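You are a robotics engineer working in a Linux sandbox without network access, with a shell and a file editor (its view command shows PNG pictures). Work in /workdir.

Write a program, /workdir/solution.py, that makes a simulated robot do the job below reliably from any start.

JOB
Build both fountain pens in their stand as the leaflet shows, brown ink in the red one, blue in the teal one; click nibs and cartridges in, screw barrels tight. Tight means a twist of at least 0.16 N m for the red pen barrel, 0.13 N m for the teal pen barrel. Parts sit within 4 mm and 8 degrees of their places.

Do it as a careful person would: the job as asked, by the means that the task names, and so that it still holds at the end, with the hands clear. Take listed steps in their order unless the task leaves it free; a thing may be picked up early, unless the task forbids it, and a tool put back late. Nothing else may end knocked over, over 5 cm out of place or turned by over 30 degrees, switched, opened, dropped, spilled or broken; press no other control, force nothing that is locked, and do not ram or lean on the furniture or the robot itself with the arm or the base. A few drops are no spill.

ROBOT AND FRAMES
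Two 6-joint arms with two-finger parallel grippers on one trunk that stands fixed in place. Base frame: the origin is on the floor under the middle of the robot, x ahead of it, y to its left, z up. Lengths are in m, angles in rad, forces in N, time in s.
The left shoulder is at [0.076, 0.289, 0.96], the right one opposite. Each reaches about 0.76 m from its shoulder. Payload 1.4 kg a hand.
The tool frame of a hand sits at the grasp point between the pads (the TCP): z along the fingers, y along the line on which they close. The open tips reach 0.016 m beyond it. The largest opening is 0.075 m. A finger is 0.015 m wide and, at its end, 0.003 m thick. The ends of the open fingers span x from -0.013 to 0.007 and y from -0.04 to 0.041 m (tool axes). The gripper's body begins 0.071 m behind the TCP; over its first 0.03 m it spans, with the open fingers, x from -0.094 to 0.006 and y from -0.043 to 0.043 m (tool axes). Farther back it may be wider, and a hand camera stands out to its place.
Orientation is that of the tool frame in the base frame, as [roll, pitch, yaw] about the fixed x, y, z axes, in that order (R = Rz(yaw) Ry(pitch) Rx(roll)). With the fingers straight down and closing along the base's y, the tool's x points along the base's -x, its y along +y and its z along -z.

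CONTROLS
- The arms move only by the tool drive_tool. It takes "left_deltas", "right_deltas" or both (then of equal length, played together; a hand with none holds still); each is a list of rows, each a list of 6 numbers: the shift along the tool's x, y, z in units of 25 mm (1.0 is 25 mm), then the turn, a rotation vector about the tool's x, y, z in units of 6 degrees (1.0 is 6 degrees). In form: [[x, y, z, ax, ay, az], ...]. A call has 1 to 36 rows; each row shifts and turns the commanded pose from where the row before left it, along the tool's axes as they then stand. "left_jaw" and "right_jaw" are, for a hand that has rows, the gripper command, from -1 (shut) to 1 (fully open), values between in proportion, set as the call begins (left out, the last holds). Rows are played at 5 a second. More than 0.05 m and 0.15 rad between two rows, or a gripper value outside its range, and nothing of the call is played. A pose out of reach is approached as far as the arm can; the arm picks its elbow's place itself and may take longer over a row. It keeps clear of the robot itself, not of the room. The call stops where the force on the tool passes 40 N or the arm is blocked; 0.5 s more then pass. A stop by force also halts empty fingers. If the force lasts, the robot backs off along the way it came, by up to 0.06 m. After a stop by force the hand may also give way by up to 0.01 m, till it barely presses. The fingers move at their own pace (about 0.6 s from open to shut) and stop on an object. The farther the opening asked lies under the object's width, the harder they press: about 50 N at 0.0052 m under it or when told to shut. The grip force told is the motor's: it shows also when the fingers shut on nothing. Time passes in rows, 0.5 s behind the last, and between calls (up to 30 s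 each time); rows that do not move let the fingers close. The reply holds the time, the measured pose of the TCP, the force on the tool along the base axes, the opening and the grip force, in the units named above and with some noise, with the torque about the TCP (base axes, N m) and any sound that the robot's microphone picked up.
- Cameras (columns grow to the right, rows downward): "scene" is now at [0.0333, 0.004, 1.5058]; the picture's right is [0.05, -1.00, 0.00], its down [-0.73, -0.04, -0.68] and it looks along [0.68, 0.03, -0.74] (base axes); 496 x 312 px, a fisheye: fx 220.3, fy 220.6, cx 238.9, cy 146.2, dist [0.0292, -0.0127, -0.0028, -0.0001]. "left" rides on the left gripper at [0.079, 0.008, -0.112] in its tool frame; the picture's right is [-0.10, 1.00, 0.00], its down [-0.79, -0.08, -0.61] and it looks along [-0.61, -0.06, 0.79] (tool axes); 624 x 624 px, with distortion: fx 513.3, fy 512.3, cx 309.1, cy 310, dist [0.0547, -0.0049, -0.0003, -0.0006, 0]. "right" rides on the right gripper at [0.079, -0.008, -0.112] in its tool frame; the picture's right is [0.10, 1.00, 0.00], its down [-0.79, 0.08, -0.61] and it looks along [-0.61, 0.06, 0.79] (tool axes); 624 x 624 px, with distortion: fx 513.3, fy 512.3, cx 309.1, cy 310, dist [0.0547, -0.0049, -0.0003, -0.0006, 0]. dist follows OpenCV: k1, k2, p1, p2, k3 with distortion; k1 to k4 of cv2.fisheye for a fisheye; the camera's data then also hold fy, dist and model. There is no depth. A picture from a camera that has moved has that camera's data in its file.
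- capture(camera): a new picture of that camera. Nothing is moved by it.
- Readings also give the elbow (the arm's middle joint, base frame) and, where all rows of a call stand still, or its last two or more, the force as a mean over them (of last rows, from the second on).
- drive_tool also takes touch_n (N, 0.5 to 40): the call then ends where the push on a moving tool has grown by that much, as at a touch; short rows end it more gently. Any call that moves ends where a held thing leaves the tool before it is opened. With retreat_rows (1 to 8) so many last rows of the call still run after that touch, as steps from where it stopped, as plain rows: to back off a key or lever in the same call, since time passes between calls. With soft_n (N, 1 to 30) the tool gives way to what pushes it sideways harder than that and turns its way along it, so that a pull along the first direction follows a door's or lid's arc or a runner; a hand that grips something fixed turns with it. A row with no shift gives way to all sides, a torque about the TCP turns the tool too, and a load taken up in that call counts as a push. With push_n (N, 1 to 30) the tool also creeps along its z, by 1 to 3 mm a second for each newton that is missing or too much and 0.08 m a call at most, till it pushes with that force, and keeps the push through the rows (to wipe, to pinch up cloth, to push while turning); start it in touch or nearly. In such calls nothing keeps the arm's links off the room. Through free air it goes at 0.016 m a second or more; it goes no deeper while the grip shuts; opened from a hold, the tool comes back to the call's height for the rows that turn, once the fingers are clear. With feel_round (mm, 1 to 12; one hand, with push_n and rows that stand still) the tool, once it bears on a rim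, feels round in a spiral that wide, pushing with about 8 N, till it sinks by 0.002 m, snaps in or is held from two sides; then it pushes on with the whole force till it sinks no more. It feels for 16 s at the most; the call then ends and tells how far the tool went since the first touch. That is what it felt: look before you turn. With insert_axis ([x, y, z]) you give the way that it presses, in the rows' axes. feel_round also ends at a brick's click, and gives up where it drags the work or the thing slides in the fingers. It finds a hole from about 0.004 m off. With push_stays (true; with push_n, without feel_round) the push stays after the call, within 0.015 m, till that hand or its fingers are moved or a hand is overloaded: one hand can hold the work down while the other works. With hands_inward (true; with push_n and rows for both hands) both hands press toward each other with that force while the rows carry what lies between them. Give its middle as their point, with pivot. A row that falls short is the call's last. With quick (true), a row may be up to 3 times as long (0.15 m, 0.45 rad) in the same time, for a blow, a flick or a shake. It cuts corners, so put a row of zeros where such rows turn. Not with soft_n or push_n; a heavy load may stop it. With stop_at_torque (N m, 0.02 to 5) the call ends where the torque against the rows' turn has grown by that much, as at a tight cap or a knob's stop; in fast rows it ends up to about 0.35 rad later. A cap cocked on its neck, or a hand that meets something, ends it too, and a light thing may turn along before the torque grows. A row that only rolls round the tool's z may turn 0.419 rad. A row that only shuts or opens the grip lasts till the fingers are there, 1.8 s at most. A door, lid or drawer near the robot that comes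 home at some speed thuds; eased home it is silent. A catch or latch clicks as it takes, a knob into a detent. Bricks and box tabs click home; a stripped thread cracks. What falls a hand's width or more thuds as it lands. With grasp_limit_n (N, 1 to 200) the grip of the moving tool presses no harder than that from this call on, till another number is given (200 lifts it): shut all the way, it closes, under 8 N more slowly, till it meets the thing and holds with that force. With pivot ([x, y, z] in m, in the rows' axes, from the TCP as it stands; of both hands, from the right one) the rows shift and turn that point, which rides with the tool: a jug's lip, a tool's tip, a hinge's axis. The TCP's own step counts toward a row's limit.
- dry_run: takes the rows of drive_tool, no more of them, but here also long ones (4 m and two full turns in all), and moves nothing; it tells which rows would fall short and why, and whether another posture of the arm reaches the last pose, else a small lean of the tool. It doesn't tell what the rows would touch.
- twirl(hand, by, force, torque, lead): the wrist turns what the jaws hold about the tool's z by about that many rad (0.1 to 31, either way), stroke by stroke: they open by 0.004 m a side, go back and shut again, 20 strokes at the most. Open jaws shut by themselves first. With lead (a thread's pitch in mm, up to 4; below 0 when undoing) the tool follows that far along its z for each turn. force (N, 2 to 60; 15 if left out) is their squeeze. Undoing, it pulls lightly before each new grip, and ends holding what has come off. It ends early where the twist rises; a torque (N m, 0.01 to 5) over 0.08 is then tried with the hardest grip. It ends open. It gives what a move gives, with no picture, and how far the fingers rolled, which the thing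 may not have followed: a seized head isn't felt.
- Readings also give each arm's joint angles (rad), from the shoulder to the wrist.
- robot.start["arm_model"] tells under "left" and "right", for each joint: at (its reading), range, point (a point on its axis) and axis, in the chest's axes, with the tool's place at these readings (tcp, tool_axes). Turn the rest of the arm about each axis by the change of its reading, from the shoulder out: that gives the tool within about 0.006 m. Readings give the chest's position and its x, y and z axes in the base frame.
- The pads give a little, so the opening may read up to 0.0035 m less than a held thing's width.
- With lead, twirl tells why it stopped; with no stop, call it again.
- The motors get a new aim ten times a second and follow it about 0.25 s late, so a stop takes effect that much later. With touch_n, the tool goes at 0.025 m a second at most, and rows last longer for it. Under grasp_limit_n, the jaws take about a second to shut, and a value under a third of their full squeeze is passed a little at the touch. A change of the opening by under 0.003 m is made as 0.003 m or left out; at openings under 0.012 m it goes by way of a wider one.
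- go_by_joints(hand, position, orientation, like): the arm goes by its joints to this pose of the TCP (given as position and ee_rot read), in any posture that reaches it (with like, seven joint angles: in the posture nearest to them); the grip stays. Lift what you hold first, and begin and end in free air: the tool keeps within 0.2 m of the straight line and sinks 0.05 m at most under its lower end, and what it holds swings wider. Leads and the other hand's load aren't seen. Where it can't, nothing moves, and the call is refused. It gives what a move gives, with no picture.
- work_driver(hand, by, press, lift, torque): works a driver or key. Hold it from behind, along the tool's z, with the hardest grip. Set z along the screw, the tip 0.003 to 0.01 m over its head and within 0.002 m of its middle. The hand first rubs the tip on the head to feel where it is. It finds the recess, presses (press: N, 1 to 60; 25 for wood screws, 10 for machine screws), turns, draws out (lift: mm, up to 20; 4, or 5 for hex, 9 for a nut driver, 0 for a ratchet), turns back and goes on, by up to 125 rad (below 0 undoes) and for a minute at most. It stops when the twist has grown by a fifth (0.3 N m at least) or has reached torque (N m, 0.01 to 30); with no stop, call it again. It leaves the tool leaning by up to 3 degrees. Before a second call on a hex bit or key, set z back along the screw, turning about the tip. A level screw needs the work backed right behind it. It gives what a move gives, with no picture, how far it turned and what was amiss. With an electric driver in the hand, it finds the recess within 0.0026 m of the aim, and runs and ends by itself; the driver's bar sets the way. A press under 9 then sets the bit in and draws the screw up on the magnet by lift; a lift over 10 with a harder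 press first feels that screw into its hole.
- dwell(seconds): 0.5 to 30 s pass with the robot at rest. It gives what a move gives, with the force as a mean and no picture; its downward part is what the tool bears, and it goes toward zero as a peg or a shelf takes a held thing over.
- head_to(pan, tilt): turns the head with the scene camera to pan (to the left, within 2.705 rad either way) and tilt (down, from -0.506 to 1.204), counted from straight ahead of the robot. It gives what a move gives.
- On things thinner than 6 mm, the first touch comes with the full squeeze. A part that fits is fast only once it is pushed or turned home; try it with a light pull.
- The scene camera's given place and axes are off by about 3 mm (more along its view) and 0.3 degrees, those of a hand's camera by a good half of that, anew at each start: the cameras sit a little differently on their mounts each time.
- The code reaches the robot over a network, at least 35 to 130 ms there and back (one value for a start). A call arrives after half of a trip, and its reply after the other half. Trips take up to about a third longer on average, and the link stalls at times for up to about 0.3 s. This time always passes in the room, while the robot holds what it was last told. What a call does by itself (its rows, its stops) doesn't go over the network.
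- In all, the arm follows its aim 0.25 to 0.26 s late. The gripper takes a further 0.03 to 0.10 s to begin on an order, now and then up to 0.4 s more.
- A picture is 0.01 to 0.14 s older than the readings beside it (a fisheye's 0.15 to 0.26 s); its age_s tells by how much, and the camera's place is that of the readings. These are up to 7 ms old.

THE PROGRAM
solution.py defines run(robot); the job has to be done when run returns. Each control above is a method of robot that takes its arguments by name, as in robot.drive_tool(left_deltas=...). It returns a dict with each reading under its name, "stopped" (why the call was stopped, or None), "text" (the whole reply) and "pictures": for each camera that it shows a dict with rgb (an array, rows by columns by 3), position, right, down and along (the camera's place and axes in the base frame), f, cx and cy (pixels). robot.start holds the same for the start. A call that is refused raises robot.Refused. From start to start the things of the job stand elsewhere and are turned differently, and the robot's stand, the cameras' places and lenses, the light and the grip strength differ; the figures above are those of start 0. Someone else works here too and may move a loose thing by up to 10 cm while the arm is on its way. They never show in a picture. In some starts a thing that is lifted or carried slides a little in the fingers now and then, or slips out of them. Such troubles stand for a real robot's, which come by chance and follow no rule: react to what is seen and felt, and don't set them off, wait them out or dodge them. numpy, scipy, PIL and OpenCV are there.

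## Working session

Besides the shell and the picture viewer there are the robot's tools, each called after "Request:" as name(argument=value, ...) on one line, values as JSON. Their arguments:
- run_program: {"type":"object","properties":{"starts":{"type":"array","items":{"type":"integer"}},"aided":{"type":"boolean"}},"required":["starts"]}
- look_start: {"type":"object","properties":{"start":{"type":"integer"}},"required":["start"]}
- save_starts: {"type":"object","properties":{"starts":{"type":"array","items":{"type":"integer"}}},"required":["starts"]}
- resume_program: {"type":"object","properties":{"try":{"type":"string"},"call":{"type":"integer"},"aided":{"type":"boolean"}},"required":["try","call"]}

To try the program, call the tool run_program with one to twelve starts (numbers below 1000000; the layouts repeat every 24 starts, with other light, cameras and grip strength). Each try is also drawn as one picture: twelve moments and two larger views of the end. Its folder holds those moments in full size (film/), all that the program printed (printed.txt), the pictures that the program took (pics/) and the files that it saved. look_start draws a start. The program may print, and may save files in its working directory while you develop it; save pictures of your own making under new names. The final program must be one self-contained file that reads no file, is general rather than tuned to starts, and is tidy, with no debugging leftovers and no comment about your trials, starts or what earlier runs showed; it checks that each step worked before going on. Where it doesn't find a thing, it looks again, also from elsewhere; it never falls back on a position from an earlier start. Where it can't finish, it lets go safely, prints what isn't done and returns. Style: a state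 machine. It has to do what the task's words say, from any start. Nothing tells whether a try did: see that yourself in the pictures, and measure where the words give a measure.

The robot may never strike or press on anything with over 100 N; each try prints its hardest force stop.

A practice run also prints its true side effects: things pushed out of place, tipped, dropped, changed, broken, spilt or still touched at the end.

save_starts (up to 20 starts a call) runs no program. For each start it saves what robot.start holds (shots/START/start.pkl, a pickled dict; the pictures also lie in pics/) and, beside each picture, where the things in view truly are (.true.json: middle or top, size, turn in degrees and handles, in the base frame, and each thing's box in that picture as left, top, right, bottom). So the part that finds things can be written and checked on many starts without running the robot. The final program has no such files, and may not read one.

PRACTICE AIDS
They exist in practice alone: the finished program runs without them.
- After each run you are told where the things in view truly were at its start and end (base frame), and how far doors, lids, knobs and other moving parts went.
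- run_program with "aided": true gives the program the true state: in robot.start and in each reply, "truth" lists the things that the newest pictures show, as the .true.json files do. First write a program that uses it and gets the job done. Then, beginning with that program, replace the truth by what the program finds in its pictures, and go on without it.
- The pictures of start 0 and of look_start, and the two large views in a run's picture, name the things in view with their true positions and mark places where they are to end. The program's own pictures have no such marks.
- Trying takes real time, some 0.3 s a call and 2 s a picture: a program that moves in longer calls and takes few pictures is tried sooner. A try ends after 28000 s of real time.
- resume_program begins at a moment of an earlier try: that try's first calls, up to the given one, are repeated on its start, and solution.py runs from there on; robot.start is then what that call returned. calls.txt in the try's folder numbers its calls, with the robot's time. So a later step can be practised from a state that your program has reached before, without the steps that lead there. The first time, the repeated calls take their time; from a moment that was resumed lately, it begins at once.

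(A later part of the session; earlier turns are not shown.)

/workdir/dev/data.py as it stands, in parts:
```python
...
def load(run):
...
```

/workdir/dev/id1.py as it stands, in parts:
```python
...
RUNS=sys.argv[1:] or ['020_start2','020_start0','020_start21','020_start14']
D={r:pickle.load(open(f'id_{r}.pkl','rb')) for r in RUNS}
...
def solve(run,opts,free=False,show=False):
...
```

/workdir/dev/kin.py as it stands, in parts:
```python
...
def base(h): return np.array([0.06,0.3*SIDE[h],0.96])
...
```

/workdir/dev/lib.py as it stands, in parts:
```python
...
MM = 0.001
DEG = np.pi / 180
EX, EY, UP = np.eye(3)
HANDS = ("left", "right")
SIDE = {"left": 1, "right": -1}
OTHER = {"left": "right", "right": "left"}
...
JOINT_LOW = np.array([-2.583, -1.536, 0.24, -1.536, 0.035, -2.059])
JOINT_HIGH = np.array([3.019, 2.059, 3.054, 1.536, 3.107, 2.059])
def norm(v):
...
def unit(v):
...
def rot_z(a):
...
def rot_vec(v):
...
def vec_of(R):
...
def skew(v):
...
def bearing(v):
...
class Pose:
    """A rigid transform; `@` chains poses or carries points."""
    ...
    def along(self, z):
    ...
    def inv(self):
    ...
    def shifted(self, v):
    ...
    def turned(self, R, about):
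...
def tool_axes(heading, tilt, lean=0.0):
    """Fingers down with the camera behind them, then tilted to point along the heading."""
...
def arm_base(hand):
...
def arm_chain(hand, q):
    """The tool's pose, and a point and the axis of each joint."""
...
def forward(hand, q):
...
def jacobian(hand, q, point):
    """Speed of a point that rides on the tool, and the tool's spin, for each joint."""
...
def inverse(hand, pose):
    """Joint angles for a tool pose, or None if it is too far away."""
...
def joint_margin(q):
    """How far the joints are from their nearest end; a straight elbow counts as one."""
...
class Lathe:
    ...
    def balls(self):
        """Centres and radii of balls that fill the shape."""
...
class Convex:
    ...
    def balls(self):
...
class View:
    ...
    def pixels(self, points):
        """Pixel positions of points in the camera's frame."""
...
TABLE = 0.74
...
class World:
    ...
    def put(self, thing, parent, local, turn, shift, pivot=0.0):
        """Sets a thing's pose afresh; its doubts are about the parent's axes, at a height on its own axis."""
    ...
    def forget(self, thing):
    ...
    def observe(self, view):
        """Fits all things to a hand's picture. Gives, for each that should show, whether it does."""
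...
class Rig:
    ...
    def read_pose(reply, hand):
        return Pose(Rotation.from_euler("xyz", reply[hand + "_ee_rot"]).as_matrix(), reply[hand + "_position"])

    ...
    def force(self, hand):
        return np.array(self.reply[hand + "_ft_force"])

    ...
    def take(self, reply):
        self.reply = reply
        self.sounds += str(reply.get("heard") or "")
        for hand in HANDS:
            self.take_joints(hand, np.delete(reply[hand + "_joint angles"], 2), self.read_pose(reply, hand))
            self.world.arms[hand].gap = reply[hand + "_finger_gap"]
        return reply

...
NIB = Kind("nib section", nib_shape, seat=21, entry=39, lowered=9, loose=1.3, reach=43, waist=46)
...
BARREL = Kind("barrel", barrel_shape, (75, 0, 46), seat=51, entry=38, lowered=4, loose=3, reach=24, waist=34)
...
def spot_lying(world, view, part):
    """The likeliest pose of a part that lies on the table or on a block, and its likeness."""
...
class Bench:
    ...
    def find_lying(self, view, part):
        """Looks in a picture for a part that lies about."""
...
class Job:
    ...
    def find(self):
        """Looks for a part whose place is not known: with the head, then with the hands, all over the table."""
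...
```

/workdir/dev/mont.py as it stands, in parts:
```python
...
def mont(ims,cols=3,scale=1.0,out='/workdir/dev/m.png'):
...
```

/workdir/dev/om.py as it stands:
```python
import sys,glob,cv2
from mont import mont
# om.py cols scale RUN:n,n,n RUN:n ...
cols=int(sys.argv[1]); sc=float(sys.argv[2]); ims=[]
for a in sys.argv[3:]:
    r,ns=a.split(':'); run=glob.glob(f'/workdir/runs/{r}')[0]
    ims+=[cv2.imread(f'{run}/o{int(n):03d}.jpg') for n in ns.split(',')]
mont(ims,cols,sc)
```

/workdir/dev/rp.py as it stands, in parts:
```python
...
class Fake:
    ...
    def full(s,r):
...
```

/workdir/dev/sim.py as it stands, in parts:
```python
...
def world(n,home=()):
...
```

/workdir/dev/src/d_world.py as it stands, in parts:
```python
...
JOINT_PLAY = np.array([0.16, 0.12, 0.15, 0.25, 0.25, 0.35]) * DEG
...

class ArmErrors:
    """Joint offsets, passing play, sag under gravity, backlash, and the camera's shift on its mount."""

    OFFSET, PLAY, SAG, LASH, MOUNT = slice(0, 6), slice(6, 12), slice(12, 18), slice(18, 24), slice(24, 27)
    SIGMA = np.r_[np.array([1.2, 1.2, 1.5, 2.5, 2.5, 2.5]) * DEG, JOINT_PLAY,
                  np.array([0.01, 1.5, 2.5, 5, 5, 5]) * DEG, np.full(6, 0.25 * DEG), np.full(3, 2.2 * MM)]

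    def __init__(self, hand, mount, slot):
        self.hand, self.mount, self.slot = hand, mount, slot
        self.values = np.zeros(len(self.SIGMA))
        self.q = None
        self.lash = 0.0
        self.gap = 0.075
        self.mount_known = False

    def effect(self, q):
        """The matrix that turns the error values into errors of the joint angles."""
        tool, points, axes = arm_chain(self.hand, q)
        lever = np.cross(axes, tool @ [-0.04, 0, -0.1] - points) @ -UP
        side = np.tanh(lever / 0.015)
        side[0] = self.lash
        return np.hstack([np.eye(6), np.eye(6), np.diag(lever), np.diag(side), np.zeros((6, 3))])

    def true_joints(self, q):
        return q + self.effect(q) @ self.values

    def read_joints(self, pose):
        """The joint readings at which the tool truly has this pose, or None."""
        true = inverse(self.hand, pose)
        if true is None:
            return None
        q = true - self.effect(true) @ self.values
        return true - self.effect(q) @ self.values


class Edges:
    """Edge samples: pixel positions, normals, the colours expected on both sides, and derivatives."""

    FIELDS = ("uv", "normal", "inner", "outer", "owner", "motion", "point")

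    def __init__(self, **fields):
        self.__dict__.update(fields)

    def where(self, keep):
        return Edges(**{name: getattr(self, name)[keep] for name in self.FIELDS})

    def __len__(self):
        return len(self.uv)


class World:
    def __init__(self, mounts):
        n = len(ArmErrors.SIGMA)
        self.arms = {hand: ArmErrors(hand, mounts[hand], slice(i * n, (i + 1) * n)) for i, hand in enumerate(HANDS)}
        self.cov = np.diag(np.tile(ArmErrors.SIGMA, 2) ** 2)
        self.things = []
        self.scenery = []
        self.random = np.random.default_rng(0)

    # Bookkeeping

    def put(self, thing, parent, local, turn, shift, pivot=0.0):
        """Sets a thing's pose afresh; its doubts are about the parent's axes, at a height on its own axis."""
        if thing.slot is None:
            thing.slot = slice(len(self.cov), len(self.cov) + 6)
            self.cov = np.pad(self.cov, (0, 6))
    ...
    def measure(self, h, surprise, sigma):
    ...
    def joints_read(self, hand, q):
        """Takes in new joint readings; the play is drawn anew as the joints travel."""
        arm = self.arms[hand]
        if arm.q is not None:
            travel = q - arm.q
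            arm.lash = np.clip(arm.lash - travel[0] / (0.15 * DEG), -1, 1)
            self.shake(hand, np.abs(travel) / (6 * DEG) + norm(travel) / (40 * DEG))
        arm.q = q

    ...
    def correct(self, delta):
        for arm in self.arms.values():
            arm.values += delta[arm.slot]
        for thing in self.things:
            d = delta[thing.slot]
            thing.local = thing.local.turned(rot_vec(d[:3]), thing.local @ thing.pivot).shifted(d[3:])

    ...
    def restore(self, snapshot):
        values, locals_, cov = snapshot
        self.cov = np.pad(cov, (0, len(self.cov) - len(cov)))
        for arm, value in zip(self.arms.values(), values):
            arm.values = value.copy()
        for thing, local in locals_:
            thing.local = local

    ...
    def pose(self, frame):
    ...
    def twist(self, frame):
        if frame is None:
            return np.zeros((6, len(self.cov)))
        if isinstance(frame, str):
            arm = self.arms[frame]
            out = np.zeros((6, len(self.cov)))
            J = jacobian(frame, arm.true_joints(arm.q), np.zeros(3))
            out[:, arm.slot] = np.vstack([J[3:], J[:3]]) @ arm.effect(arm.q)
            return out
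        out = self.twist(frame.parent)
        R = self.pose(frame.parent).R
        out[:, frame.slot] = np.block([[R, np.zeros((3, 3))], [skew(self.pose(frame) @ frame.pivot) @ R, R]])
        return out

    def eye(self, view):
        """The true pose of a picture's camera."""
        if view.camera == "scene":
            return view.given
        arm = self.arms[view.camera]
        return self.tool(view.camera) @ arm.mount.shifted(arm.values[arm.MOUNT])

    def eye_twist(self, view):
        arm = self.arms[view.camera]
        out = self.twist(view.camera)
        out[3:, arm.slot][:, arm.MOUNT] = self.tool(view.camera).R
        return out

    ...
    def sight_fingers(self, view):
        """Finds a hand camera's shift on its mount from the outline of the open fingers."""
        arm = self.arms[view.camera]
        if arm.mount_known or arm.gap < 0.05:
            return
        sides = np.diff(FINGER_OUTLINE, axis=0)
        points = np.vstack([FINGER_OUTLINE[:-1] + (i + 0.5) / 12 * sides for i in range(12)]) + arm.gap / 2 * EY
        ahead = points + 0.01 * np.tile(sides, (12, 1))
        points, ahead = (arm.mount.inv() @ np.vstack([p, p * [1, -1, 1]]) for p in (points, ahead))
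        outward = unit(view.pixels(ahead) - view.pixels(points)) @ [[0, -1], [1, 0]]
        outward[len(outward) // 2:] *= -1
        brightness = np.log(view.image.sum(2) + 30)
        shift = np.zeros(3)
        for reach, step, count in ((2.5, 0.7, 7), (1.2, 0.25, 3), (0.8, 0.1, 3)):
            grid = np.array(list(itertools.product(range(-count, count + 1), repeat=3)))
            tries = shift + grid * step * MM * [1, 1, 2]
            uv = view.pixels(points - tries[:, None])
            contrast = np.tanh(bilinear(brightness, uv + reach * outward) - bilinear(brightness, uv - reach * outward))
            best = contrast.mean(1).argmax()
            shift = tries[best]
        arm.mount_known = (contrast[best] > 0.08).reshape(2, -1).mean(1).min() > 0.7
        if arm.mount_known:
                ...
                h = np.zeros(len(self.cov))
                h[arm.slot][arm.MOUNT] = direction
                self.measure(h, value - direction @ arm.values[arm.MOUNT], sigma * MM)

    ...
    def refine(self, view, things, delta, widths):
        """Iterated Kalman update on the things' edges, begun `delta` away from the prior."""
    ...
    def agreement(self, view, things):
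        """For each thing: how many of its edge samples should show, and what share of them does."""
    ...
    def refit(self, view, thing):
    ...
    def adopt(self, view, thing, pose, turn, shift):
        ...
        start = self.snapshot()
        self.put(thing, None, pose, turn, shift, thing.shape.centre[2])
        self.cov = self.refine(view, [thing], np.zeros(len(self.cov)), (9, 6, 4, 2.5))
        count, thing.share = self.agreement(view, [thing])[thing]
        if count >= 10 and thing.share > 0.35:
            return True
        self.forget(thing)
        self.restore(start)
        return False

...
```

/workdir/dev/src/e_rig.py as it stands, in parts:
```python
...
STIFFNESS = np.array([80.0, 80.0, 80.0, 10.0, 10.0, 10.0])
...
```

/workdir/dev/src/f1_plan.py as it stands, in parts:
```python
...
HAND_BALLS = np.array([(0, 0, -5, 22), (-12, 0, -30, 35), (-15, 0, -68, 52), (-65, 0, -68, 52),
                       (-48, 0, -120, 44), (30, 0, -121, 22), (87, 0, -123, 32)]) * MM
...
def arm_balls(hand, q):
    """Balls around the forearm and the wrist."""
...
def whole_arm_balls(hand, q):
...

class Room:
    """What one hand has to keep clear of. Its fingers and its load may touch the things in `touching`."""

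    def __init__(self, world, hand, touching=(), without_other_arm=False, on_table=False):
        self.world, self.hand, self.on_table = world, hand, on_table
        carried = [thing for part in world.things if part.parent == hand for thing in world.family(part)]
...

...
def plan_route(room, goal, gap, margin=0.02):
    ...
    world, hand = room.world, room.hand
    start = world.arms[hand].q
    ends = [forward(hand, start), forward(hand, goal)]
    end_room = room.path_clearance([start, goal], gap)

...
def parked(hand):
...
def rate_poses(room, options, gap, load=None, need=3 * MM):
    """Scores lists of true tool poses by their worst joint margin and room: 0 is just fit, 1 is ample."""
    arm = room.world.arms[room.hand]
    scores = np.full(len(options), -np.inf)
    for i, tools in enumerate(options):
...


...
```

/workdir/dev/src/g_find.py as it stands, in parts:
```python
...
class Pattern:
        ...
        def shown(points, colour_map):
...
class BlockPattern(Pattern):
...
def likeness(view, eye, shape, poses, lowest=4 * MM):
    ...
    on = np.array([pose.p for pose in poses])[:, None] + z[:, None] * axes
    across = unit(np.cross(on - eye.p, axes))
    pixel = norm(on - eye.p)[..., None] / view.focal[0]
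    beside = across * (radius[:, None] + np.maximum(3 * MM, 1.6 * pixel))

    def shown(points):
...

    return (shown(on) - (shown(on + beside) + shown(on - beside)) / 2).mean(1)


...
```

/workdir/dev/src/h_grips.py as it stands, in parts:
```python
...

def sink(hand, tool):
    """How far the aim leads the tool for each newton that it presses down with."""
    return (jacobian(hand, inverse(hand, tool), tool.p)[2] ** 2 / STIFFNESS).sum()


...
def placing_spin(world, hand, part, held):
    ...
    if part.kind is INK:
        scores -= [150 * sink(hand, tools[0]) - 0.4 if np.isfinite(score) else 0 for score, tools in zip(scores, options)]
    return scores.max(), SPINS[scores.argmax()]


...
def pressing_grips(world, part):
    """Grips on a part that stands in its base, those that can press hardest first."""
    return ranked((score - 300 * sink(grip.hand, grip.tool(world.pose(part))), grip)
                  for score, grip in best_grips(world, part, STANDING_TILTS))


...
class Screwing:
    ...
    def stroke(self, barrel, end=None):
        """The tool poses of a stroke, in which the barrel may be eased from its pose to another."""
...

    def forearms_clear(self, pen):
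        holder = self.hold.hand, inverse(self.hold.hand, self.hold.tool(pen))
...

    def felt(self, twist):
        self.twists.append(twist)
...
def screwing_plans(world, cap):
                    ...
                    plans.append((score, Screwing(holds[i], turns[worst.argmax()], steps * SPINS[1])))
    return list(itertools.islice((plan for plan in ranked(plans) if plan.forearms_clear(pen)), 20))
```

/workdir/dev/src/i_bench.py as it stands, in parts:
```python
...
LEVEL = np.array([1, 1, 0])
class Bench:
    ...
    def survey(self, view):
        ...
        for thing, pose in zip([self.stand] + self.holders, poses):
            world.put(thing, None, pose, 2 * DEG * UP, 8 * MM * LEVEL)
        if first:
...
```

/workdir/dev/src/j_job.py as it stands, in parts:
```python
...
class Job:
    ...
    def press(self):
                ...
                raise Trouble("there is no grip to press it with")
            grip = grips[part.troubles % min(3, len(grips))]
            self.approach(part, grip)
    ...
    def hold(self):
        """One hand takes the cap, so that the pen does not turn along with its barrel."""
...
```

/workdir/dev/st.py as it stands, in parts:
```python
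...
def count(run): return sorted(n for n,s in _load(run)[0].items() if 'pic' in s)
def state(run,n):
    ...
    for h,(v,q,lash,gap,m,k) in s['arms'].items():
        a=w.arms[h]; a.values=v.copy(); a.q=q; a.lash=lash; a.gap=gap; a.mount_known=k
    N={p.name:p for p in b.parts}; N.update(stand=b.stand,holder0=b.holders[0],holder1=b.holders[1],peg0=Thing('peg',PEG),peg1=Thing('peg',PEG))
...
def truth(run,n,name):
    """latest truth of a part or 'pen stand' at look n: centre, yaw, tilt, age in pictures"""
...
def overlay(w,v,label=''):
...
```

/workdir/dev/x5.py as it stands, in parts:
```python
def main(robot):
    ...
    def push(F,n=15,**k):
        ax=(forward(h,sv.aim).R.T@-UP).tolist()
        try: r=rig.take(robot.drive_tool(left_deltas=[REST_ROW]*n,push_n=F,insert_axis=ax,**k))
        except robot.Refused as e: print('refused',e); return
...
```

```bash
cd /workdir/dev; cat > t.py <<'E'
from id1 import *
for opts in({'base':8,'btilt':.7},{'base':12,'btilt':.7},{'base':8,'btilt':.7,'k':.7},{'base':8,'btilt':.7,'ks':.5},{'base':8,'btilt':.7,'ks':.2},{'base':8,'btilt':.7,'ks':.5,'play':1.5},{'base':8,'btilt':.7,'ks':.5,'vis':2},{'base':8,'btilt':.7,'ks':.5,'vis':.5}):
    R=[solve(r,opts) for r in RUNS]
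    print(opts,'cost',[int(r[0]) for r in R],'med',[round(float(r[1]),1) for r in R],'prior',[int(r[2]) for r in R])
# position errors of the TCP, straight from the pictures
for r in RUNS:
  for h in HANDS:
    out=[]
    for d in D[r]:
        if d['hand']!=h or d['c']<100: continue
        T=d['T']; yaw=T['yaw']*DEG; yaw+=np.pi*round((bearing(d['R'][:,0])-yaw)/np.pi); B=Pose(rot_z(yaw),[T['centre'][0],T['centre'][1],TABLE])
        tool=B@Pose(*d['rel']).inv()@Pose(*d['mount']).shifted(d['mshift']).inv(); F=forward(h,d['q'])
        out.append(np.r_[(tool.p-F.p)*1e3,F.R.T@(tool.p-F.p)*1e3,F.R.T@vec_of(tool.R@F.R.T)/DEG])
    out=np.array(out); print(r,h[0],len(out),'world',out[:,:3].mean(0).round(0),out[:,:3].std(0).round(0),'tool',out[:,3:6].mean(0).round(0),out[:,3:6].std(0).round(0),'turn',out[:,6:].mean(0).round(1),out[:,6:].std(0).round(1))
E
python3 t.py
```

```text
{'base': 8, 'btilt': 0.7} cost [455, 226, 270, 345] med [1.8, 1.9, 1.2, 1.3] prior [52, 12, 29, 34]
{'base': 12, 'btilt': 0.7} cost [453, 230, 272, 347] med [1.8, 1.9, 1.2, 1.2] prior [46, 12, 26, 31]
{'base': 8, 'btilt': 0.7, 'k': 0.7} cost [460, 221, 270, 343] med [1.8, 2.0, 1.2, 1.3] prior [59, 14, 36, 38]
{'base': 8, 'btilt': 0.7, 'ks': 0.5} cost [459, 224, 267, 348] med [1.7, 2.0, 1.2, 1.4] prior [50, 12, 29, 33]
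{'base': 8, 'btilt': 0.7, 'ks': 0.2} cost [466, 224, 266, 353] med [1.9, 2.0, 1.2, 1.4] prior [44, 12, 28, 29]
{'base': 8, 'btilt': 0.7, 'ks': 0.5, 'play': 1.5} cost [411, 201, 241, 316] med [1.5, 1.6, 1.0, 1.1] prior [47, 10, 27, 31]
{'base': 8, 'btilt': 0.7, 'ks': 0.5, 'vis': 2} cost [387, 197, 238, 296] med [1.2, 1.4, 1.0, 1.1] prior [42, 11, 26, 29]
{'base': 8, 'btilt': 0.7, 'ks': 0.5, 'vis': 0.5} cost [544, 259, 301, 414] med [2.5, 2.9, 1.5, 1.8] prior [59, 12, 32, 37]
020_start2 l 8 world [-8. -2.  0.] [3. 7. 3.] tool [-0.  1. -1.] [ 3. 10.  3.] turn [ 2.6 -1.3 -3.4] [2.  1.5 2. ]
020_start2 r 12 world [-2. -0.  3.] [1. 3. 1.] tool [-0.  1. -4.] [0. 1. 2.] turn [ 0.7 -2.   0.5] [1.2 0.8 1. ]
020_start0 l 7 world [ 1.  4. -1.] [0. 1. 1.] tool [1. 3. 1.] [1. 1. 2.] turn [ 1.1 -0.1  1.9] [0.3 0.9 0.1]
020_start0 r 9 world [-1. -2. -2.] [1. 1. 1.] tool [ 3. -1.  0.] [1. 1. 1.] turn [ 1.4  0.3 -0.2] [0.2 0.7 0.5]
020_start21 l 11 world [-1.  9. -4.] [2. 1. 2.] tool [4. 6. 2.] [2. 5. 4.] turn [ 0.5  1.6 -2.6] [0.6 1.3 0.9]
020_start21 r 9 world [-1.  5.  6.] [1. 4. 1.] tool [-4.  4. -4.] [1. 4. 2.] turn [ 2.5 -1.9 -2. ] [1.2 2.7 1. ]
020_start14 l 6 world [ 3. 10. -6.] [4. 6. 4.] tool [2. 6. 7.] [3. 9. 5.] turn [0.6 1.7 0.6] [0.7 3.1 1.5]
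020_start14 r 9 world [ 2. -1. -1.] [1. 1. 1.] tool [ 1. -1.  0.] [2. 1. 1.] turn [ 1.6 -0.2 -1.3] [0.4 1.5 0.3]
```

```bash
cd /workdir/dev; grep -n "true_joints\|inverse(\|forward(\|arm_balls\|\.mount" src/*.py | grep -v "^src/a_geom\|^src/d_world" | cut -c1-175
```

```text
src/e_rig.py:58:            start, end = forward(self.hand, self.aim), forward(self.hand, aim)
src/e_rig.py:61:                end = forward(self.hand, self.aim + share * (aim - self.aim))
src/e_rig.py:120:        tool = forward(hand, q)
src/e_rig.py:129:            self.take_joints(camera, self.joints(camera), view.given @ self.world.arms[camera].mount.inv())
src/e_rig.py:184:        goal = forward(hand, parked(hand))
src/e_rig.py:188:            aim = forward(hand, self.servos[hand].aim)
src/e_rig.py:211:            J = weight @ jacobian(hand, arm.true_joints(q), self.world.tool(hand) @ point)
src/e_rig.py:227:        true = self.world.arms[hand].true_joints(q)
src/e_rig.py:228:        return jacobian(hand, true, forward(hand, true) @ point)[:3].T @ force / STIFFNESS
src/f1_plan.py:12:def arm_balls(hand, q):
src/f1_plan.py:20:def whole_arm_balls(hand, q):
src/f1_plan.py:21:    centres, radii = arm_balls(hand, q)
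src/f1_plan.py:22:    return np.vstack([centres, forward(hand, q) @ HAND_BALLS[:, :3]]), np.r_[radii, HAND_BALLS[:, 3]]
src/f1_plan.py:32:    there = whole_arm_balls(other.hand, other.true_joints(other.q))
src/f1_plan.py:33:    return all(room_between(whole_arm_balls(hand, q), there) > 0.04
src/f1_plan.py:34:               for q in (inverse(hand, tool) for tool in tools) if q is not None)
src/f1_plan.py:52:            self.other = whole_arm_balls(other.hand, other.true_joints(other.q))
src/f1_plan.py:92:        centres, radii = arm_balls(self.hand, q)
src/f1_plan.py:97:        true = [self.world.arms[self.hand].true_joints(q) for q in path]
src/f1_plan.py:98:        return np.minimum(self.clearance([forward(self.hand, q) for q in true], gap),
src/f1_plan.py:111:    ends = [forward(hand, start), forward(hand, goal)]
src/f1_plan.py:116:        tools = [forward(hand, q) for q in path]
src/f1_plan.py:124:        return inverse(hand, end.shifted(height * UP + 0.4 * height * unit(arm_base(hand) - end.p) * [1, 1, 0]))
src/f1_plan.py:132:            a, b = (inverse(hand, end.shifted(world.random.uniform([-0.08, -0.08, 0], [0.03, 0.08, 0.15])))
src/f1_plan.py:146:    return inverse(hand, Pose(tool_axes(0, 10 * DEG), [0.27, 0.42 * SIDE[hand], 1.0]))
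src/f1_plan.py:154:        if all(joint_margin(inverse(room.hand, tool)) > 0 for tool in tools):
src/f1_plan.py:161:        scores[i] = min(scores[i], room.arm_clearance(inverse(room.hand, options[i][0])) / 0.02)
src/f1_plan.py:169:    mount = world.arms[hand].mount
src/h_grips.py:71:    return (jacobian(hand, inverse(hand, tool), tool.p)[2] ** 2 / STIFFNESS).sum()
src/h_grips.py:224:        holder = self.hold.hand, inverse(self.hold.hand, self.hold.tool(pen))
src/h_grips.py:225:        turners = [(self.turn.hand, inverse(self.turn.hand, tool))
src/h_grips.py:227:        return all(room_between(arm_balls(*one), whole_arm_balls(*other)) > 0.025
src/j_job.py:118:        own_sight = unit((mouth - world.tool(hand) @ world.arms[hand].mount.p) * LEVEL)
src/j_job.py:189:            aims = [aim for aim in aims if norm(forward(hand, aim).p - goal.p) < MOST_LEAD + 0.012]
src/j_job.py:343:        seen_from = (self.world.tool(hand) @ self.world.arms[hand].mount).inv() @ point
```

```bash
cd /workdir/dev; cp -r src /tmp/src020; python3 - <<'E'
import re
def sub(f,a,b,n=1):
    s=open('src/'+f).read(); assert s.count(a)>=1,(f,a); assert n==0 or s.count(a)==n,(f,a,s.count(a)); open('src/'+f,'w').write(s.replace(a,b))
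f='d_world.py'
s=open('src/'+f).read(); i=s.index('class ArmErrors'); j=s.index('class Edges')
s=s[:i]+'''class ArmErrors:
    """Joint offsets, passing play, sag under gravity, backlash, and how the arm and its camera sit on their mounts."""

    OFFSET, PLAY, SAG, LASH, BASE, MOUNT = (slice(i, i + 6) for i in range(0, 36, 6))
    SIGMA = np.r_[np.array([1.0, 1.2, 1.3, 2.5, 2.5, 2.5]) * DEG, JOINT_PLAY,
                  np.array([0.01, 1.2, 1.5, 3.5, 3.5, 1]) * DEG, np.full(6, 0.2 * DEG),
                  np.array([0.4, 0.8, 0.01]) * DEG, np.array([13, 9, 7]) * MM, np.full(3, 0.2 * DEG), np.full(3, 2.2 * MM)]

    def __init__(self, hand, mount, slot):
        self.hand, self.mount, self.slot = hand, mount, slot
        self.values, self.base = np.zeros(len(self.SIGMA)), Pose()
        self.q = None
        self.lash = 0.0
        self.gap = 0.075
        self.mount_known = False

    def set(self, values):
        turn, shift = values[self.BASE].reshape(2, 3)
        self.values, self.base = values, Pose().turned(rot_vec(turn), arm_base(self.hand)).shifted(shift)

    def effect(self, q):
        """The matrix that turns the error values into errors of the joint angles."""
        tool, points, axes = arm_chain(self.hand, q)
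        lever = np.cross(axes, tool @ [-0.04, 0, -0.1] - points) @ -UP
        side = np.tanh(lever / 0.015)
        side[0] = self.lash
        return np.hstack([np.eye(6), np.eye(6), np.diag(lever), np.diag(side), np.zeros((6, 12))])

    def true_joints(self, q):
        return q + self.effect(q) @ self.values

    def tool(self, q):
        """Where the tool truly is at these joint readings."""
        return self.base @ forward(self.hand, self.true_joints(q))

    def twist(self, q):
        J = jacobian(self.hand, self.true_joints(q), self.base.inv().p)
        out = np.vstack([self.base.R @ J[3:], self.base.R @ J[:3]]) @ self.effect(q)
        out[:, self.BASE] = twist_about(np.eye(3), self.base @ arm_base(self.hand))
        return out

    def joints_at(self, tool):
        """The true joint angles at which the tool has this pose, or None."""
        return inverse(self.hand, self.base.inv() @ tool)

    def read_joints(self, tool):
        """The joint readings at which the tool truly has this pose, or None."""
        true = self.joints_at(tool)
        if true is None:
            return None
        q = true - self.effect(true) @ self.values
        return true - self.effect(q) @ self.values


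def twist_about(R, pivot):
    """Rows of spin, then of speed at the origin, for turns about the pivot and for shifts, along these axes."""
    return np.block([[R, np.zeros((3, 3))], [skew(pivot) @ R, R]])


'''+s[j:]
open('src/'+f,'w').write(s)
sub(f,'''        self.random = np.random.default_rng(0)
''','''        self.random = np.random.default_rng(0)
        for hand, arm in self.arms.items():
            # In the middle of their reach the fingertips are only some millimetres off.
            tool = Pose(tool_axes(0, 20 * DEG), [0.42, 0.17 * SIDE[hand], 0.87])
            twist = arm.twist(inverse(hand, tool))
            for row in twist[3:] - skew(tool.p) @ twist[:3]:
                self.measure(np.pad(row, (arm.slot.start, len(self.cov) - arm.slot.stop)), 0, 7 * MM)
''')
sub(f,"            arm.values += delta[arm.slot]","            arm.set(arm.values + delta[arm.slot])")
sub(f,"            arm.values = value.copy()","            arm.set(value.copy())")
sub(f,'''        arm = self.arms[hand]
        return forward(hand, arm.true_joints(arm.q))''','''        return self.arms[hand].tool(self.arms[hand].q)''')
sub(f,'''            J = jacobian(frame, arm.true_joints(arm.q), np.zeros(3))
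            out[:, arm.slot] = np.vstack([J[3:], J[:3]]) @ arm.effect(arm.q)
''','''            out[:, arm.slot] = arm.twist(arm.q)
''')
sub(f,'''        R = self.pose(frame.parent).R
        out[:, frame.slot] = np.block([[R, np.zeros((3, 3))], [skew(self.pose(frame) @ frame.pivot) @ R, R]])
''','''        out[:, frame.slot] = twist_about(self.pose(frame.parent).R, self.pose(frame) @ frame.pivot)
''')
sub(f,'''        return self.tool(view.camera) @ arm.mount.shifted(arm.values[arm.MOUNT])''','''        turn, shift = arm.values[arm.MOUNT].reshape(2, 3)
        return self.tool(view.camera) @ Pose(rot_vec(turn), shift) @ arm.mount''')
sub(f,'''        out = self.twist(view.camera)
        out[3:, arm.slot][:, arm.MOUNT] = self.tool(view.camera).R
''','''        out, tool = self.twist(view.camera), self.tool(view.camera)
        out[:, arm.slot][:, arm.MOUNT] = twist_about(tool.R, tool.p)
''')
sub(f,'''                h[arm.slot][arm.MOUNT] = direction
                self.measure(h, value - direction @ arm.values[arm.MOUNT], sigma * MM)''','''                h[arm.slot][arm.MOUNT][3:] = direction
                self.measure(h, value - direction @ arm.values[arm.MOUNT][3:], sigma * MM)''')
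sub(f,'''        self.cov = self.refine(view, [thing], np.zeros(len(self.cov)), (9, 6, 4, 2.5))
        count, thing.share = self.agreement(view, [thing])[thing]
        if count >= 10 and thing.share > 0.35:
            return True
''','''        if self.refit(view, thing):
            return True
''')
f='f1_plan.py'
s=open('src/'+f).read(); i=s.index('def arm_balls'); j=s.index('class Room')
s=s[:i]+'''def arm_balls(arm, q, with_hand=False):
    """Balls around the forearm and the wrist, for true joint angles."""
    tool, points, axes = arm_chain(arm.hand, q)
    forearm = np.linspace(points[2], points[3], 6)
    motor = points[4] + np.outer([0, 0.04, 0.07], SIDE[arm.hand] * axes[4])
    hand = HAND_BALLS if with_hand else HAND_BALLS[:0]
    return arm.base @ np.vstack([forearm, motor, tool @ hand[:, :3]]), np.r_[[0.045] * 6, [0.036] * 3, hand[:, 3]]


def room_between(balls, others):
    return (norm(balls[0][:, None] - others[0]) - balls[1][:, None] - others[1]).min(initial=1.0)


def arms_apart(world, hand, tools):
    """Whether the other arm, where it is, is well away from these poses of a hand."""
    arm, other = world.arms[hand], world.arms[OTHER[hand]]
    there = arm_balls(other, other.true_joints(other.q), True)
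    return all(room_between(arm_balls(arm, q, True), there) > 0.04 for q in map(arm.joints_at, tools) if q is not None)


'''+s[j:]
open('src/'+f,'w').write(s)
sub(f,"whole_arm_balls(other.hand, other.true_joints(other.q))","arm_balls(other, other.true_joints(other.q), True)")
sub(f,"self.world, self.hand, self.on_table = world, hand, on_table","self.world, self.hand, self.arm, self.on_table = world, hand, world.arms[hand], on_table")
sub(f,"arm_balls(self.hand, q)","arm_balls(self.arm, q)")
sub(f,"true = [self.world.arms[self.hand].true_joints(q) for q in path]","true = [self.arm.true_joints(q) for q in path]")
sub(f,"[forward(self.hand, q) for q in true]","[self.arm.base @ forward(self.hand, q) for q in true]")
sub(f,"    start = world.arms[hand].q\n","    start = room.arm.q\n")
sub(f,"    arm = room.world.arms[room.hand]\n","    arm = room.arm\n")
sub(f,"joint_margin(inverse(room.hand, tool)) > 0 for","joint_margin(arm.joints_at(tool)) > 0 for")
sub(f,"inverse(room.hand, options[i][0])","arm.joints_at(options[i][0])")
f='h_grips.py'
sub(f,'''def sink(hand, tool):
    """How far the aim leads the tool for each newton that it presses down with."""
    return (jacobian(hand, inverse(hand, tool), tool.p)[2] ** 2 / STIFFNESS).sum()''','''def sink(arm, tool):
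    """How far the aim leads the tool for each newton that it presses down with."""
    return (jacobian(arm.hand, arm.joints_at(tool), tool.p)[2] ** 2 / STIFFNESS).sum()''')
sub(f,"sink(hand, tools[0])","sink(room.arm, tools[0])")
sub(f,"sink(grip.hand, ","sink(world.arms[grip.hand], ")
s=open('src/'+f).read(); i=s.index('    def forearms_clear'); j=s.index('    def felt')
s=s[:i]+'''    def forearms_clear(self, world, pen):
        holder, turner = world.arms[self.hold.hand], world.arms[self.turn.hand]
        holding = holder, holder.joints_at(self.hold.tool(pen))
        turning = [(turner, turner.joints_at(tool)) for tool in self.stroke(pen.shifted((NIB.seat + BARREL.seat) * UP))[::2]]
        return all(room_between(arm_balls(*one), arm_balls(*other, True)) > 0.025
                   for turn in turning for one, other in ((holding, turn), (turn, holding)))

'''+s[j:]
open('src/'+f,'w').write(s)
sub(f,"plan.forearms_clear(pen)","plan.forearms_clear(world, pen)")
sub('e_rig.py',"goal = forward(hand, parked(hand))","goal = self.world.arms[hand].tool(parked(hand))")
sub('i_bench.py',"2 * DEG * UP, 8 * MM * LEVEL","1.5 * DEG * UP, 5 * MM * LEVEL")
sub('j_job.py',"grips[part.troubles % min(3, len(grips))]","grips[int(part.troubles) % min(3, len(grips))]")
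sub('j_job.py',"norm(forward(hand, aim).p - goal.p)","norm(world.arms[hand].tool(aim).p - goal.p)")
f='g_find.py'
sub(f,'''    across = unit(np.cross(on - eye.p, axes))
''','''    across = unit(np.cross(on - eye.p, axes))
    front = np.cross(across, axes) * radius[:, None]
''')
sub(f,"    return (shown(on) - (","    return (shown(on + front) - (")
E
python3 - <<'E'
import numpy as np
on=np.array([1.,0,0]);eye=np.array([0,0,1.]);ax=np.array([1.,0,0]);ac=np.cross(on-eye,ax);print(np.cross(ac,ax))
E
sed -i 's/a=w.arms\[h\]; a.values=v.copy();/a=w.arms[h]; a.set(v.copy());/' st.py; ./bj.sh;  export OMP_NUM_THREADS=1; python3 rp.py 020_start2 | cut -c1-120 | tail -50
```

```text
[-0.  0.  1.]
== survey   call 0 t 0 cpu 0
    stand [427.16 -62.12 740.  ] -25
    holder [ 445.52 -218.06  740.  ] -3
    holder [462.13 205.16 740.  ] -8
    peg [ 520.38 -222.64  786.  ] -3
    peg [536.45 195.11 786.  ] -8
    red cap [486.9  201.81 764.  ] -8
    brown cartridge [ 420.56 -216.54  774.  ] -3
    red barrel [536.45 195.11 786.  ] -8
    teal cap [ 470.47 -219.59  764.  ] -3
    blue cartridge [437.35 208.51 774.  ] -8
    teal barrel [ 520.38 -222.64  786.  ] -3
    red nib section [407.26  78.27 747.8 ] -145
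    teal nib section [500.04  80.9  747.8 ] 130
== pick red cap  call 6 t 9 cpu 1
  look 1 l d [ 0.4 -3.9  7. ] redcap:77 hol:100 redbar:86 teanib:86 blucar:100
  look 2 l d [-0.6 -2.8  0.5] redcap:83 teanib:83 redbar:79 hol:100 blucar:97
DIVERGED at 12 drive_tool
stopped
```

```bash
cd /workdir/dev; python3 - <<'E'
import pickle,numpy as np
for r in('020_start2','020_start0','020_start21','020_start14'):
    f=f'/workdir/runs/{r}/states.pkl'; S=pickle.load(open(f,'rb'))
    for s in S.values():
        n=len(s['cov']); a=np.r_[0:24,33:36]; idx=np.r_[a,a+36,np.arange(54,n)+18]; C=np.eye(n+18)*1e-14; C[np.ix_(idx,idx)]=s['cov']; s['cov']=C
        for h,t in s['arms'].items():
            v=np.zeros(36); v[a]=t[0]; s['arms'][h]=(v,)+t[1:]
        sh=lambda x:x and slice(x.start+18,x.stop+18)
        s['things']=[t[:4]+(sh(t[4]),) for t in s['things']]; s['slots']={k:sh(v) for k,v in s['slots'].items()}
    pickle.dump(S,open(f,'wb'))
E
cat > t.py <<'E'
from st import *
from mont import mont
ims=[]
for run,ns,name in(('020_start21',(50,51,52,53),'teal nib section'),('020_start2',(44,45,46,48,54),'teal nib section'),('020_start14',(27,28,29,33,35),'red nib section'),('020_start14',(36,37,38),'teal nib section')):
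    for n in ns:
        w,b,v=state(run,n); p=b.N[name]; w.forget(p); w.observe(v)
        sc,pose=spot_lying(w,v,p); T=truth(run,n,name)
        ok=b.find_lying(v,p)
        print(run,n,'%.2f'%sc,pose and ((pose.along(.031)-T[0])*1e3,round(bearing(pose.axis)/DEG)),ok,'%.2f'%getattr(p,'share',0),ok and ((w.pose(p).along(.031)-T[0])*1e3,round(bearing(w.pose(p).axis)/DEG)),T[1])
        if not ok: w.put(p,None,pose,0,0)
        u=v.size-v.pixels(w.eye(v).inv()@w.pose(p).along(.04)); u=np.clip(u.astype(int),70,550); ims.append(cv2.resize(overlay(w,v)[u[1]-70:u[1]+70,u[0]-50:u[0]+50],None,fx=2,fy=2))
mont(ims,6,1)
E
python3 t.py
```

```text
020_start21 50 0.54 (array([ 5.24,  2.94, -0.2 ]), -130) True 0.79 (array([ 1.58,  2.45, -0.24]), -119) -32.0
020_start21 51 0.55 (array([ 2.75,  8.68, -0.2 ]), -120) True 0.67 (array([ 2.52,  8.24, -0.27]), -119) -32.0
020_start21 52 0.56 (array([ 3.03,  7.88, -0.2 ]), -120) True 0.63 (array([ 2.95,  7.31, -0.28]), -120) -32.0
020_start21 53 0.63 (array([ 6.17,  5.27, -0.2 ]), -130) True 0.86 (array([ 2.3 ,  4.79, -0.21]), -120) -32.0
020_start2 44 0.57 (array([ 23.7 , -13.53,  -0.2 ]), 135) True 0.74 (array([ 20.57, -11.7 ,  -0.28]), 130) -48.0
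020_start2 45 0.56 (array([21.2, -9.3, -0.2]), 135) True 0.53 (array([19.92, -7.92, -0.3 ]), 133) -48.0
020_start2 46 0.58 (array([17.23, -5.75, -0.2 ]), 135) True 0.68 (array([18.23, -7.94, -0.26]), 131) -48.0
020_start2 48 0.57 (array([ 20.7 , -10.95,  -0.2 ]), 135) True 0.75 (array([17.56, -9.  , -0.29]), 130) -48.0
020_start2 54 0.58 (array([13.21, -2.79, -0.2 ]), 135) True 0.71 (array([16.68, -6.6 , -0.29]), 131) -48.0
020_start14 27 0.65 (array([-5.54,  3.6 , -0.2 ]), -160) True 0.72 (array([-4.63,  4.18, -0.29]), -161) -73.0
020_start14 28 0.70 (array([-4.98,  1.98, -0.2 ]), -160) True 0.73 (array([-2.02,  2.2 , -0.23]), -162) -73.0
020_start14 29 0.69 (array([-6.73,  4.34, -0.2 ]), -160) True 0.71 (array([-5.18,  4.44, -0.3 ]), -162) -73.0
020_start14 33 0.68 (array([-6.42,  2.47, -0.2 ]), -160) True 0.76 (array([-3.37,  2.58, -0.24]), -162) -73.0
020_start14 35 0.67 (array([-6.71,  3.44, -0.2 ]), -160) True 0.78 (array([-4.65,  3.87, -0.28]), -162) -73.0
020_start14 36 0.73 (array([-11.02,   7.02,  -0.2 ]), 175) True 0.65 (array([-9.95,  6.51, -0.29]), 174) -7.0
020_start14 37 0.73 (array([-13.71,   6.97,  -0.2 ]), 175) True 0.62 (array([-9.73,  6.19, -0.29]), 174) -7.0
020_start14 38 0.72 (array([-15.32,   7.01,  -0.2 ]), 175) True 0.71 (array([-10.47,   6.23,  -0.31]), 174) -7.0
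```

View /workdir/dev/m.png

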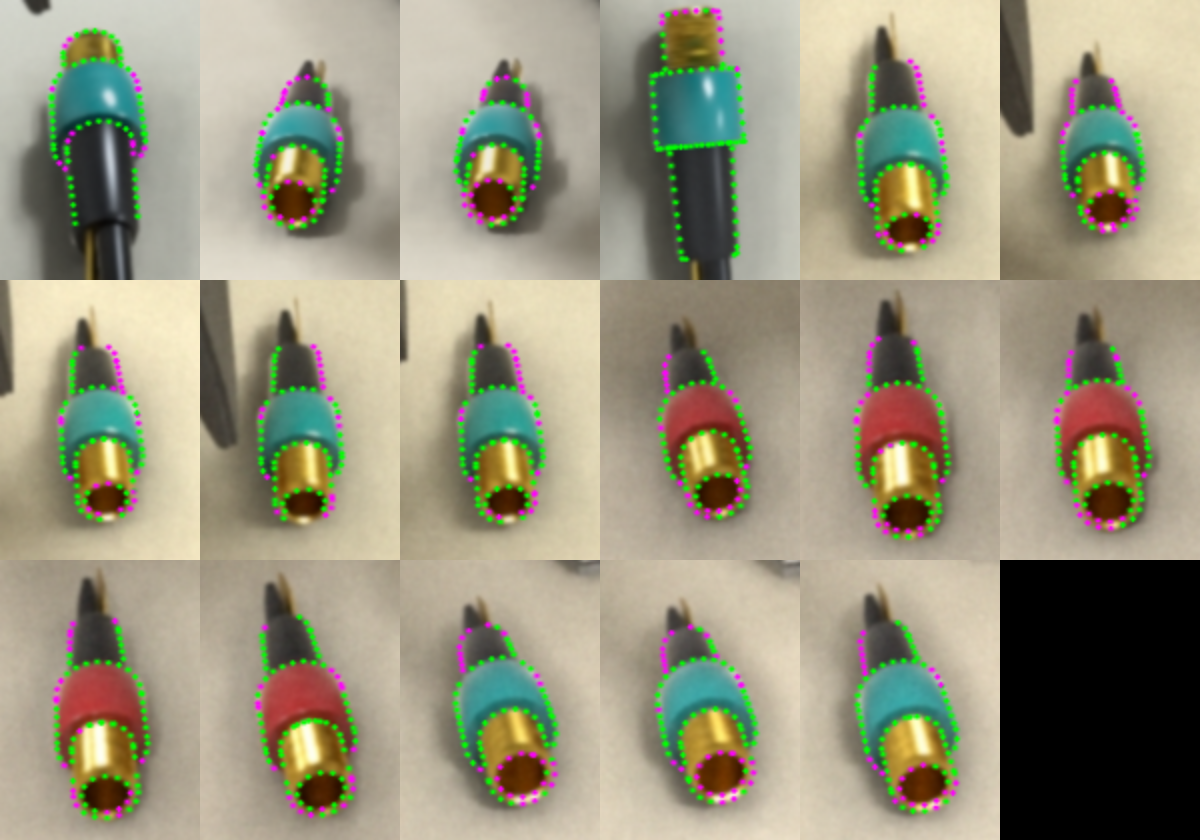

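```bash
cd /workdir/dev; sed -n '/call 192/,/call 279/p' ../runs/020_start14/printed.txt | cut -c1-130 | head -22; python3 om.py 4 0.55 020_start14:38,39,40,41,42,43,44,48
```

```text
== pick teal nib section  call 192 t 457 cpu 25
  look 38 l d [ 0.9 -0.9  1. ] hol:100
  look 39 l d [ 2.  -0.2  1.8] teanib:62 hol:80
  look 40 l d [ 0.8 -0.6  0.9] teanib:45 hol:100
  look 41 l d [-0.6 -0.1  0. ] teanib:60 hol:100
== insert teal nib section  call 206 t 478 cpu 27
  look 42 l d [-0.9  1.2 -0.8] sta:76 teanib:55 redbar:66 hol:100 redcap:84 blucar:88 teacap:51
  look 43 r d [-1.4 -0.6 -0.6] sta:100 redbar:94 redcap:86 teacap:65 teanib:74 hol:100 blucar:100
  look 44 l d [ 0.2  2.  -0.3] sta:76 teanib:65 hol:98 redbar:65 redcap:80 blucar:92 teacap:58
  look 45 r d [-0.1 -0.2 -1.2] sta:98 redbar:94 redcap:89 teacap:63 teanib:61 hol:100 blucar:100
  look 46 l d [-0.1  1.4  0.1] sta:92 teanib:60 hol:100 redcap:86 redbar:42 blucar:90
  look 47 r d [-0.2 -0.2 -1.3] sta:94 redbar:94 redcap:86 teacap:69 teanib:66 hol:100 blucar:100
  look 48 r d [ 0.1 -0.1 -1.2] sta:96 redbar:95 redcap:89 teacap:68 teanib:75 hol:100 blucar:100
lowered [-15.74  20.56  44.94]
  look 49 l d [-0.4  1.9 -0.5] sta:80 teanib:60 redbar:55 hol:100 redcap:86 teacap:54 blucar:88
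  look 50 r d [ 0.1 -0.1 -1.3] sta:95 redbar:95 redcap:83 teacap:70 teanib:65 hol:96 blucar:100
  look 51 r d [ 0.  -0.4 -1.4] sta:98 redbar:92 redcap:83 teacap:72 hol:100 teanib:60 blucar:100
lowered [ 2.65 52.58 77.51]
  look 52 l d [-0.4  2.3 -0.3] sta:77 teanib:53 hol:100 redbar:67 redcap:81 teacap:59 blucar:83
  look 53 r d [-0.1 -0.4 -1.2] sta:98 redbar:94 redcap:87 teacap:74 hol:100 teanib:53 blucar:100
  look 54 r d [-0.2 -0.2 -1.2] sta:100 redbar:94 redcap:84 teacap:81 hol:96 teanib:60 blucar:100
lowered [-8.29 40.05 54.53]
```

View /workdir/dev/m.png

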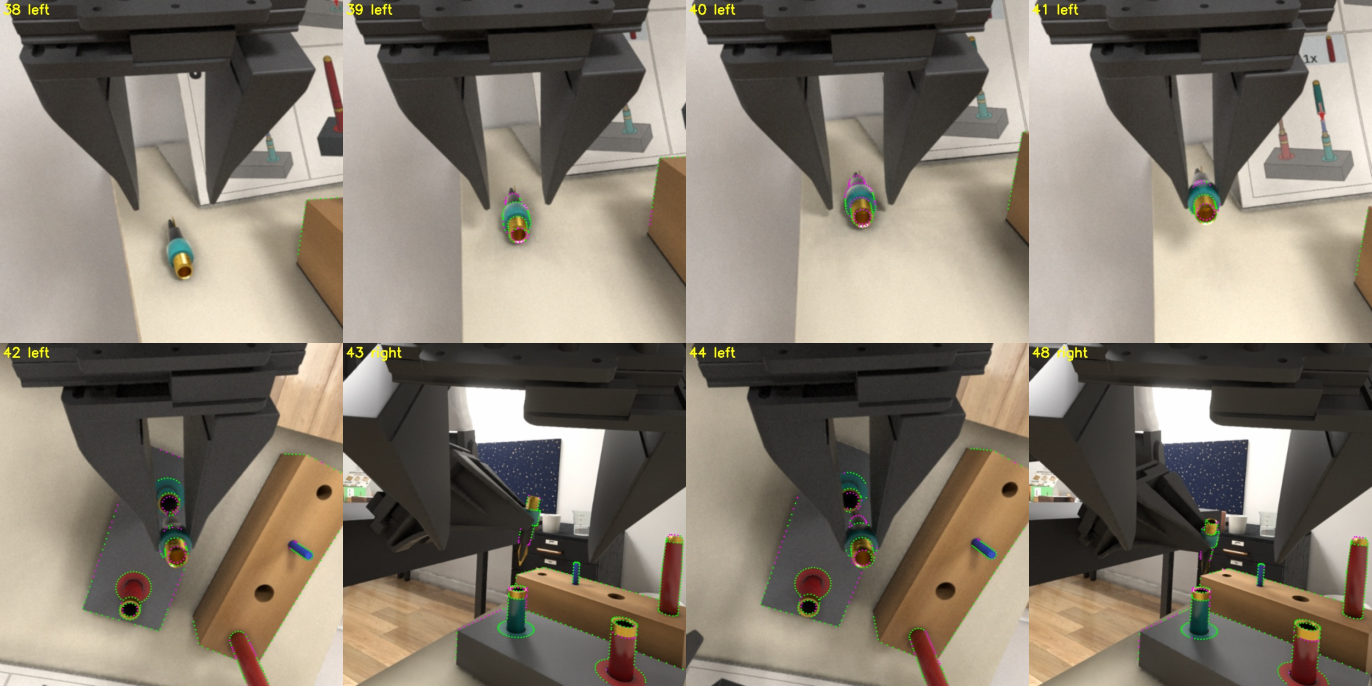

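```bash
cd /workdir/dev; cat > cl.py <<'E'
"""cl.py RUN a b [hand]: compact list of calls"""
import sys,data,numpy as np
np.set_printoptions(precision=1,suppress=True,linewidth=170)
L,_=data.load(sys.argv[1]); L=[l for l in L if l[0]!='note']
for i in range(int(sys.argv[2]),min(len(L),int(sys.argv[3])+1)):
    n,k,r=L[i]
    if n=='capture': print(i,'cap',k['camera']); continue
    h='left' if 'left_deltas' in k or k.get('hand')=='left' else 'right'
    if len(sys.argv)>4 and h!=sys.argv[4]: continue
    t=r['text']; note=t[:t.find('t:')].strip()[:110] if len(sys.argv)>5 or 'reach' in t or 'short' in t or r.get('stopped') else ''
    print(i,n[:5],h[0],len(k.get(h+'_deltas',[])),'q',np.degrees(np.delete(r[h+'_joint angles'],2)),'p',(np.array(r[h+'_position'])*1e3).round(),'F',np.array(r[h+'_ft_force']).round(),'g%.1f'%(r[h+'_finger_gap']*1e3),r.get('heard') or '',note)
E
python3 cl.py 020_start14 205 232 left; python3 -c "
from lib import *
print(JOINT_LOW/DEG,JOINT_HIGH/DEG)"
```

```text
205 drive l 8 q [ -0.6  25.5 120.1   1.1  89.7  -5.8] p [477. 308. 806.] F [-0. -1. -5.] g14.4  
206 cap left
207 drive l 36 q [ 51.6  -8.3 121.   57.8 124.9 -54.6] p [305. 192. 991.] F [ 4. -4.  0.] g14.4  
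208 drive l 31 q [ 70.2  14.5 138.2  20.6 143.2 -93.4] p [302. 100. 888.] F [-3. -1.  3.] g14.4  
209 cap left
212 cap right
213 drive l 8 q [ 70.9  17.2 138.8  18.8 145.5 -91.5] p [300. 102. 881.] F [ 1. -0.  3.] g14.4  
214 cap left
215 cap right
216 drive l 8 q [ 70.9  17.2 138.9  18.5 145.1 -92.5] p [300. 101. 880.] F [1. 1. 2.] g14.4  
217 drive l 8 q [ 70.8  17.1 139.1  19.9 143.3 -95.7] p [298. 102. 875.] F [0. 2. 0.] g14.4  
218 drive l 10 q [  70.5   17.1  139.    22.1  141.  -100.9] p [296. 103. 868.] F [-0.  0. -0.] g14.4  
219 drive l 11 q [  70.3   17.1  139.1   22.2  140.9 -102.9] p [296. 103. 867.] F [-0. -2. -1.] g14.4  
220 drive l 14 q [  70.3   17.1  139.1   22.2  140.9 -102.9] p [296. 103. 867.] F [-0. -1. -0.] g14.4  
221 cap left
222 cap right
223 drive l 9 q [  70.1   14.5  142.1   22.5  140.9 -114.5] p [293. 109. 867.] F [-2. -5. -3.] g14.4  
224 drive l 12 q [  70.1   14.4  142.5   22.5  140.9 -114.5] p [293. 111. 867.] F [-2. -5. -4.] g14.4  
225 drive l 10 q [  69.8   14.4  142.3   22.5  140.9 -112.7] p [294. 112. 867.] F [-0.  2.  1.] g14.4  
226 drive l 12 q [  69.8   14.5  141.7   22.5  140.9 -114.7] p [295. 108. 869.] F [-2.  4.  0.] g14.4  
227 drive l 18 q [  69.8   14.5  141.6   22.5  140.9 -114.7] p [295. 108. 869.] F [-2.  3.  1.] g14.4  
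228 cap right
229 drive l 23 q [  69.8   14.5  141.6   22.5  140.9 -114.7] p [295. 107. 869.] F [-2.  3.  1.] g14.4  
230 cap left
231 cap right
232 drive l 17 q [  69.8   14.5  141.6   22.8  140.9 -114.7] p [295. 108. 869.] F [-2.  3.  1.] g14.4  
[-147.99499848  -88.00631733   13.75098708  -88.00631733    2.00535228
 -117.97201002] [172.97595835 117.97201002 174.98131063  88.00631733 178.01798695
 117.97201002]
```

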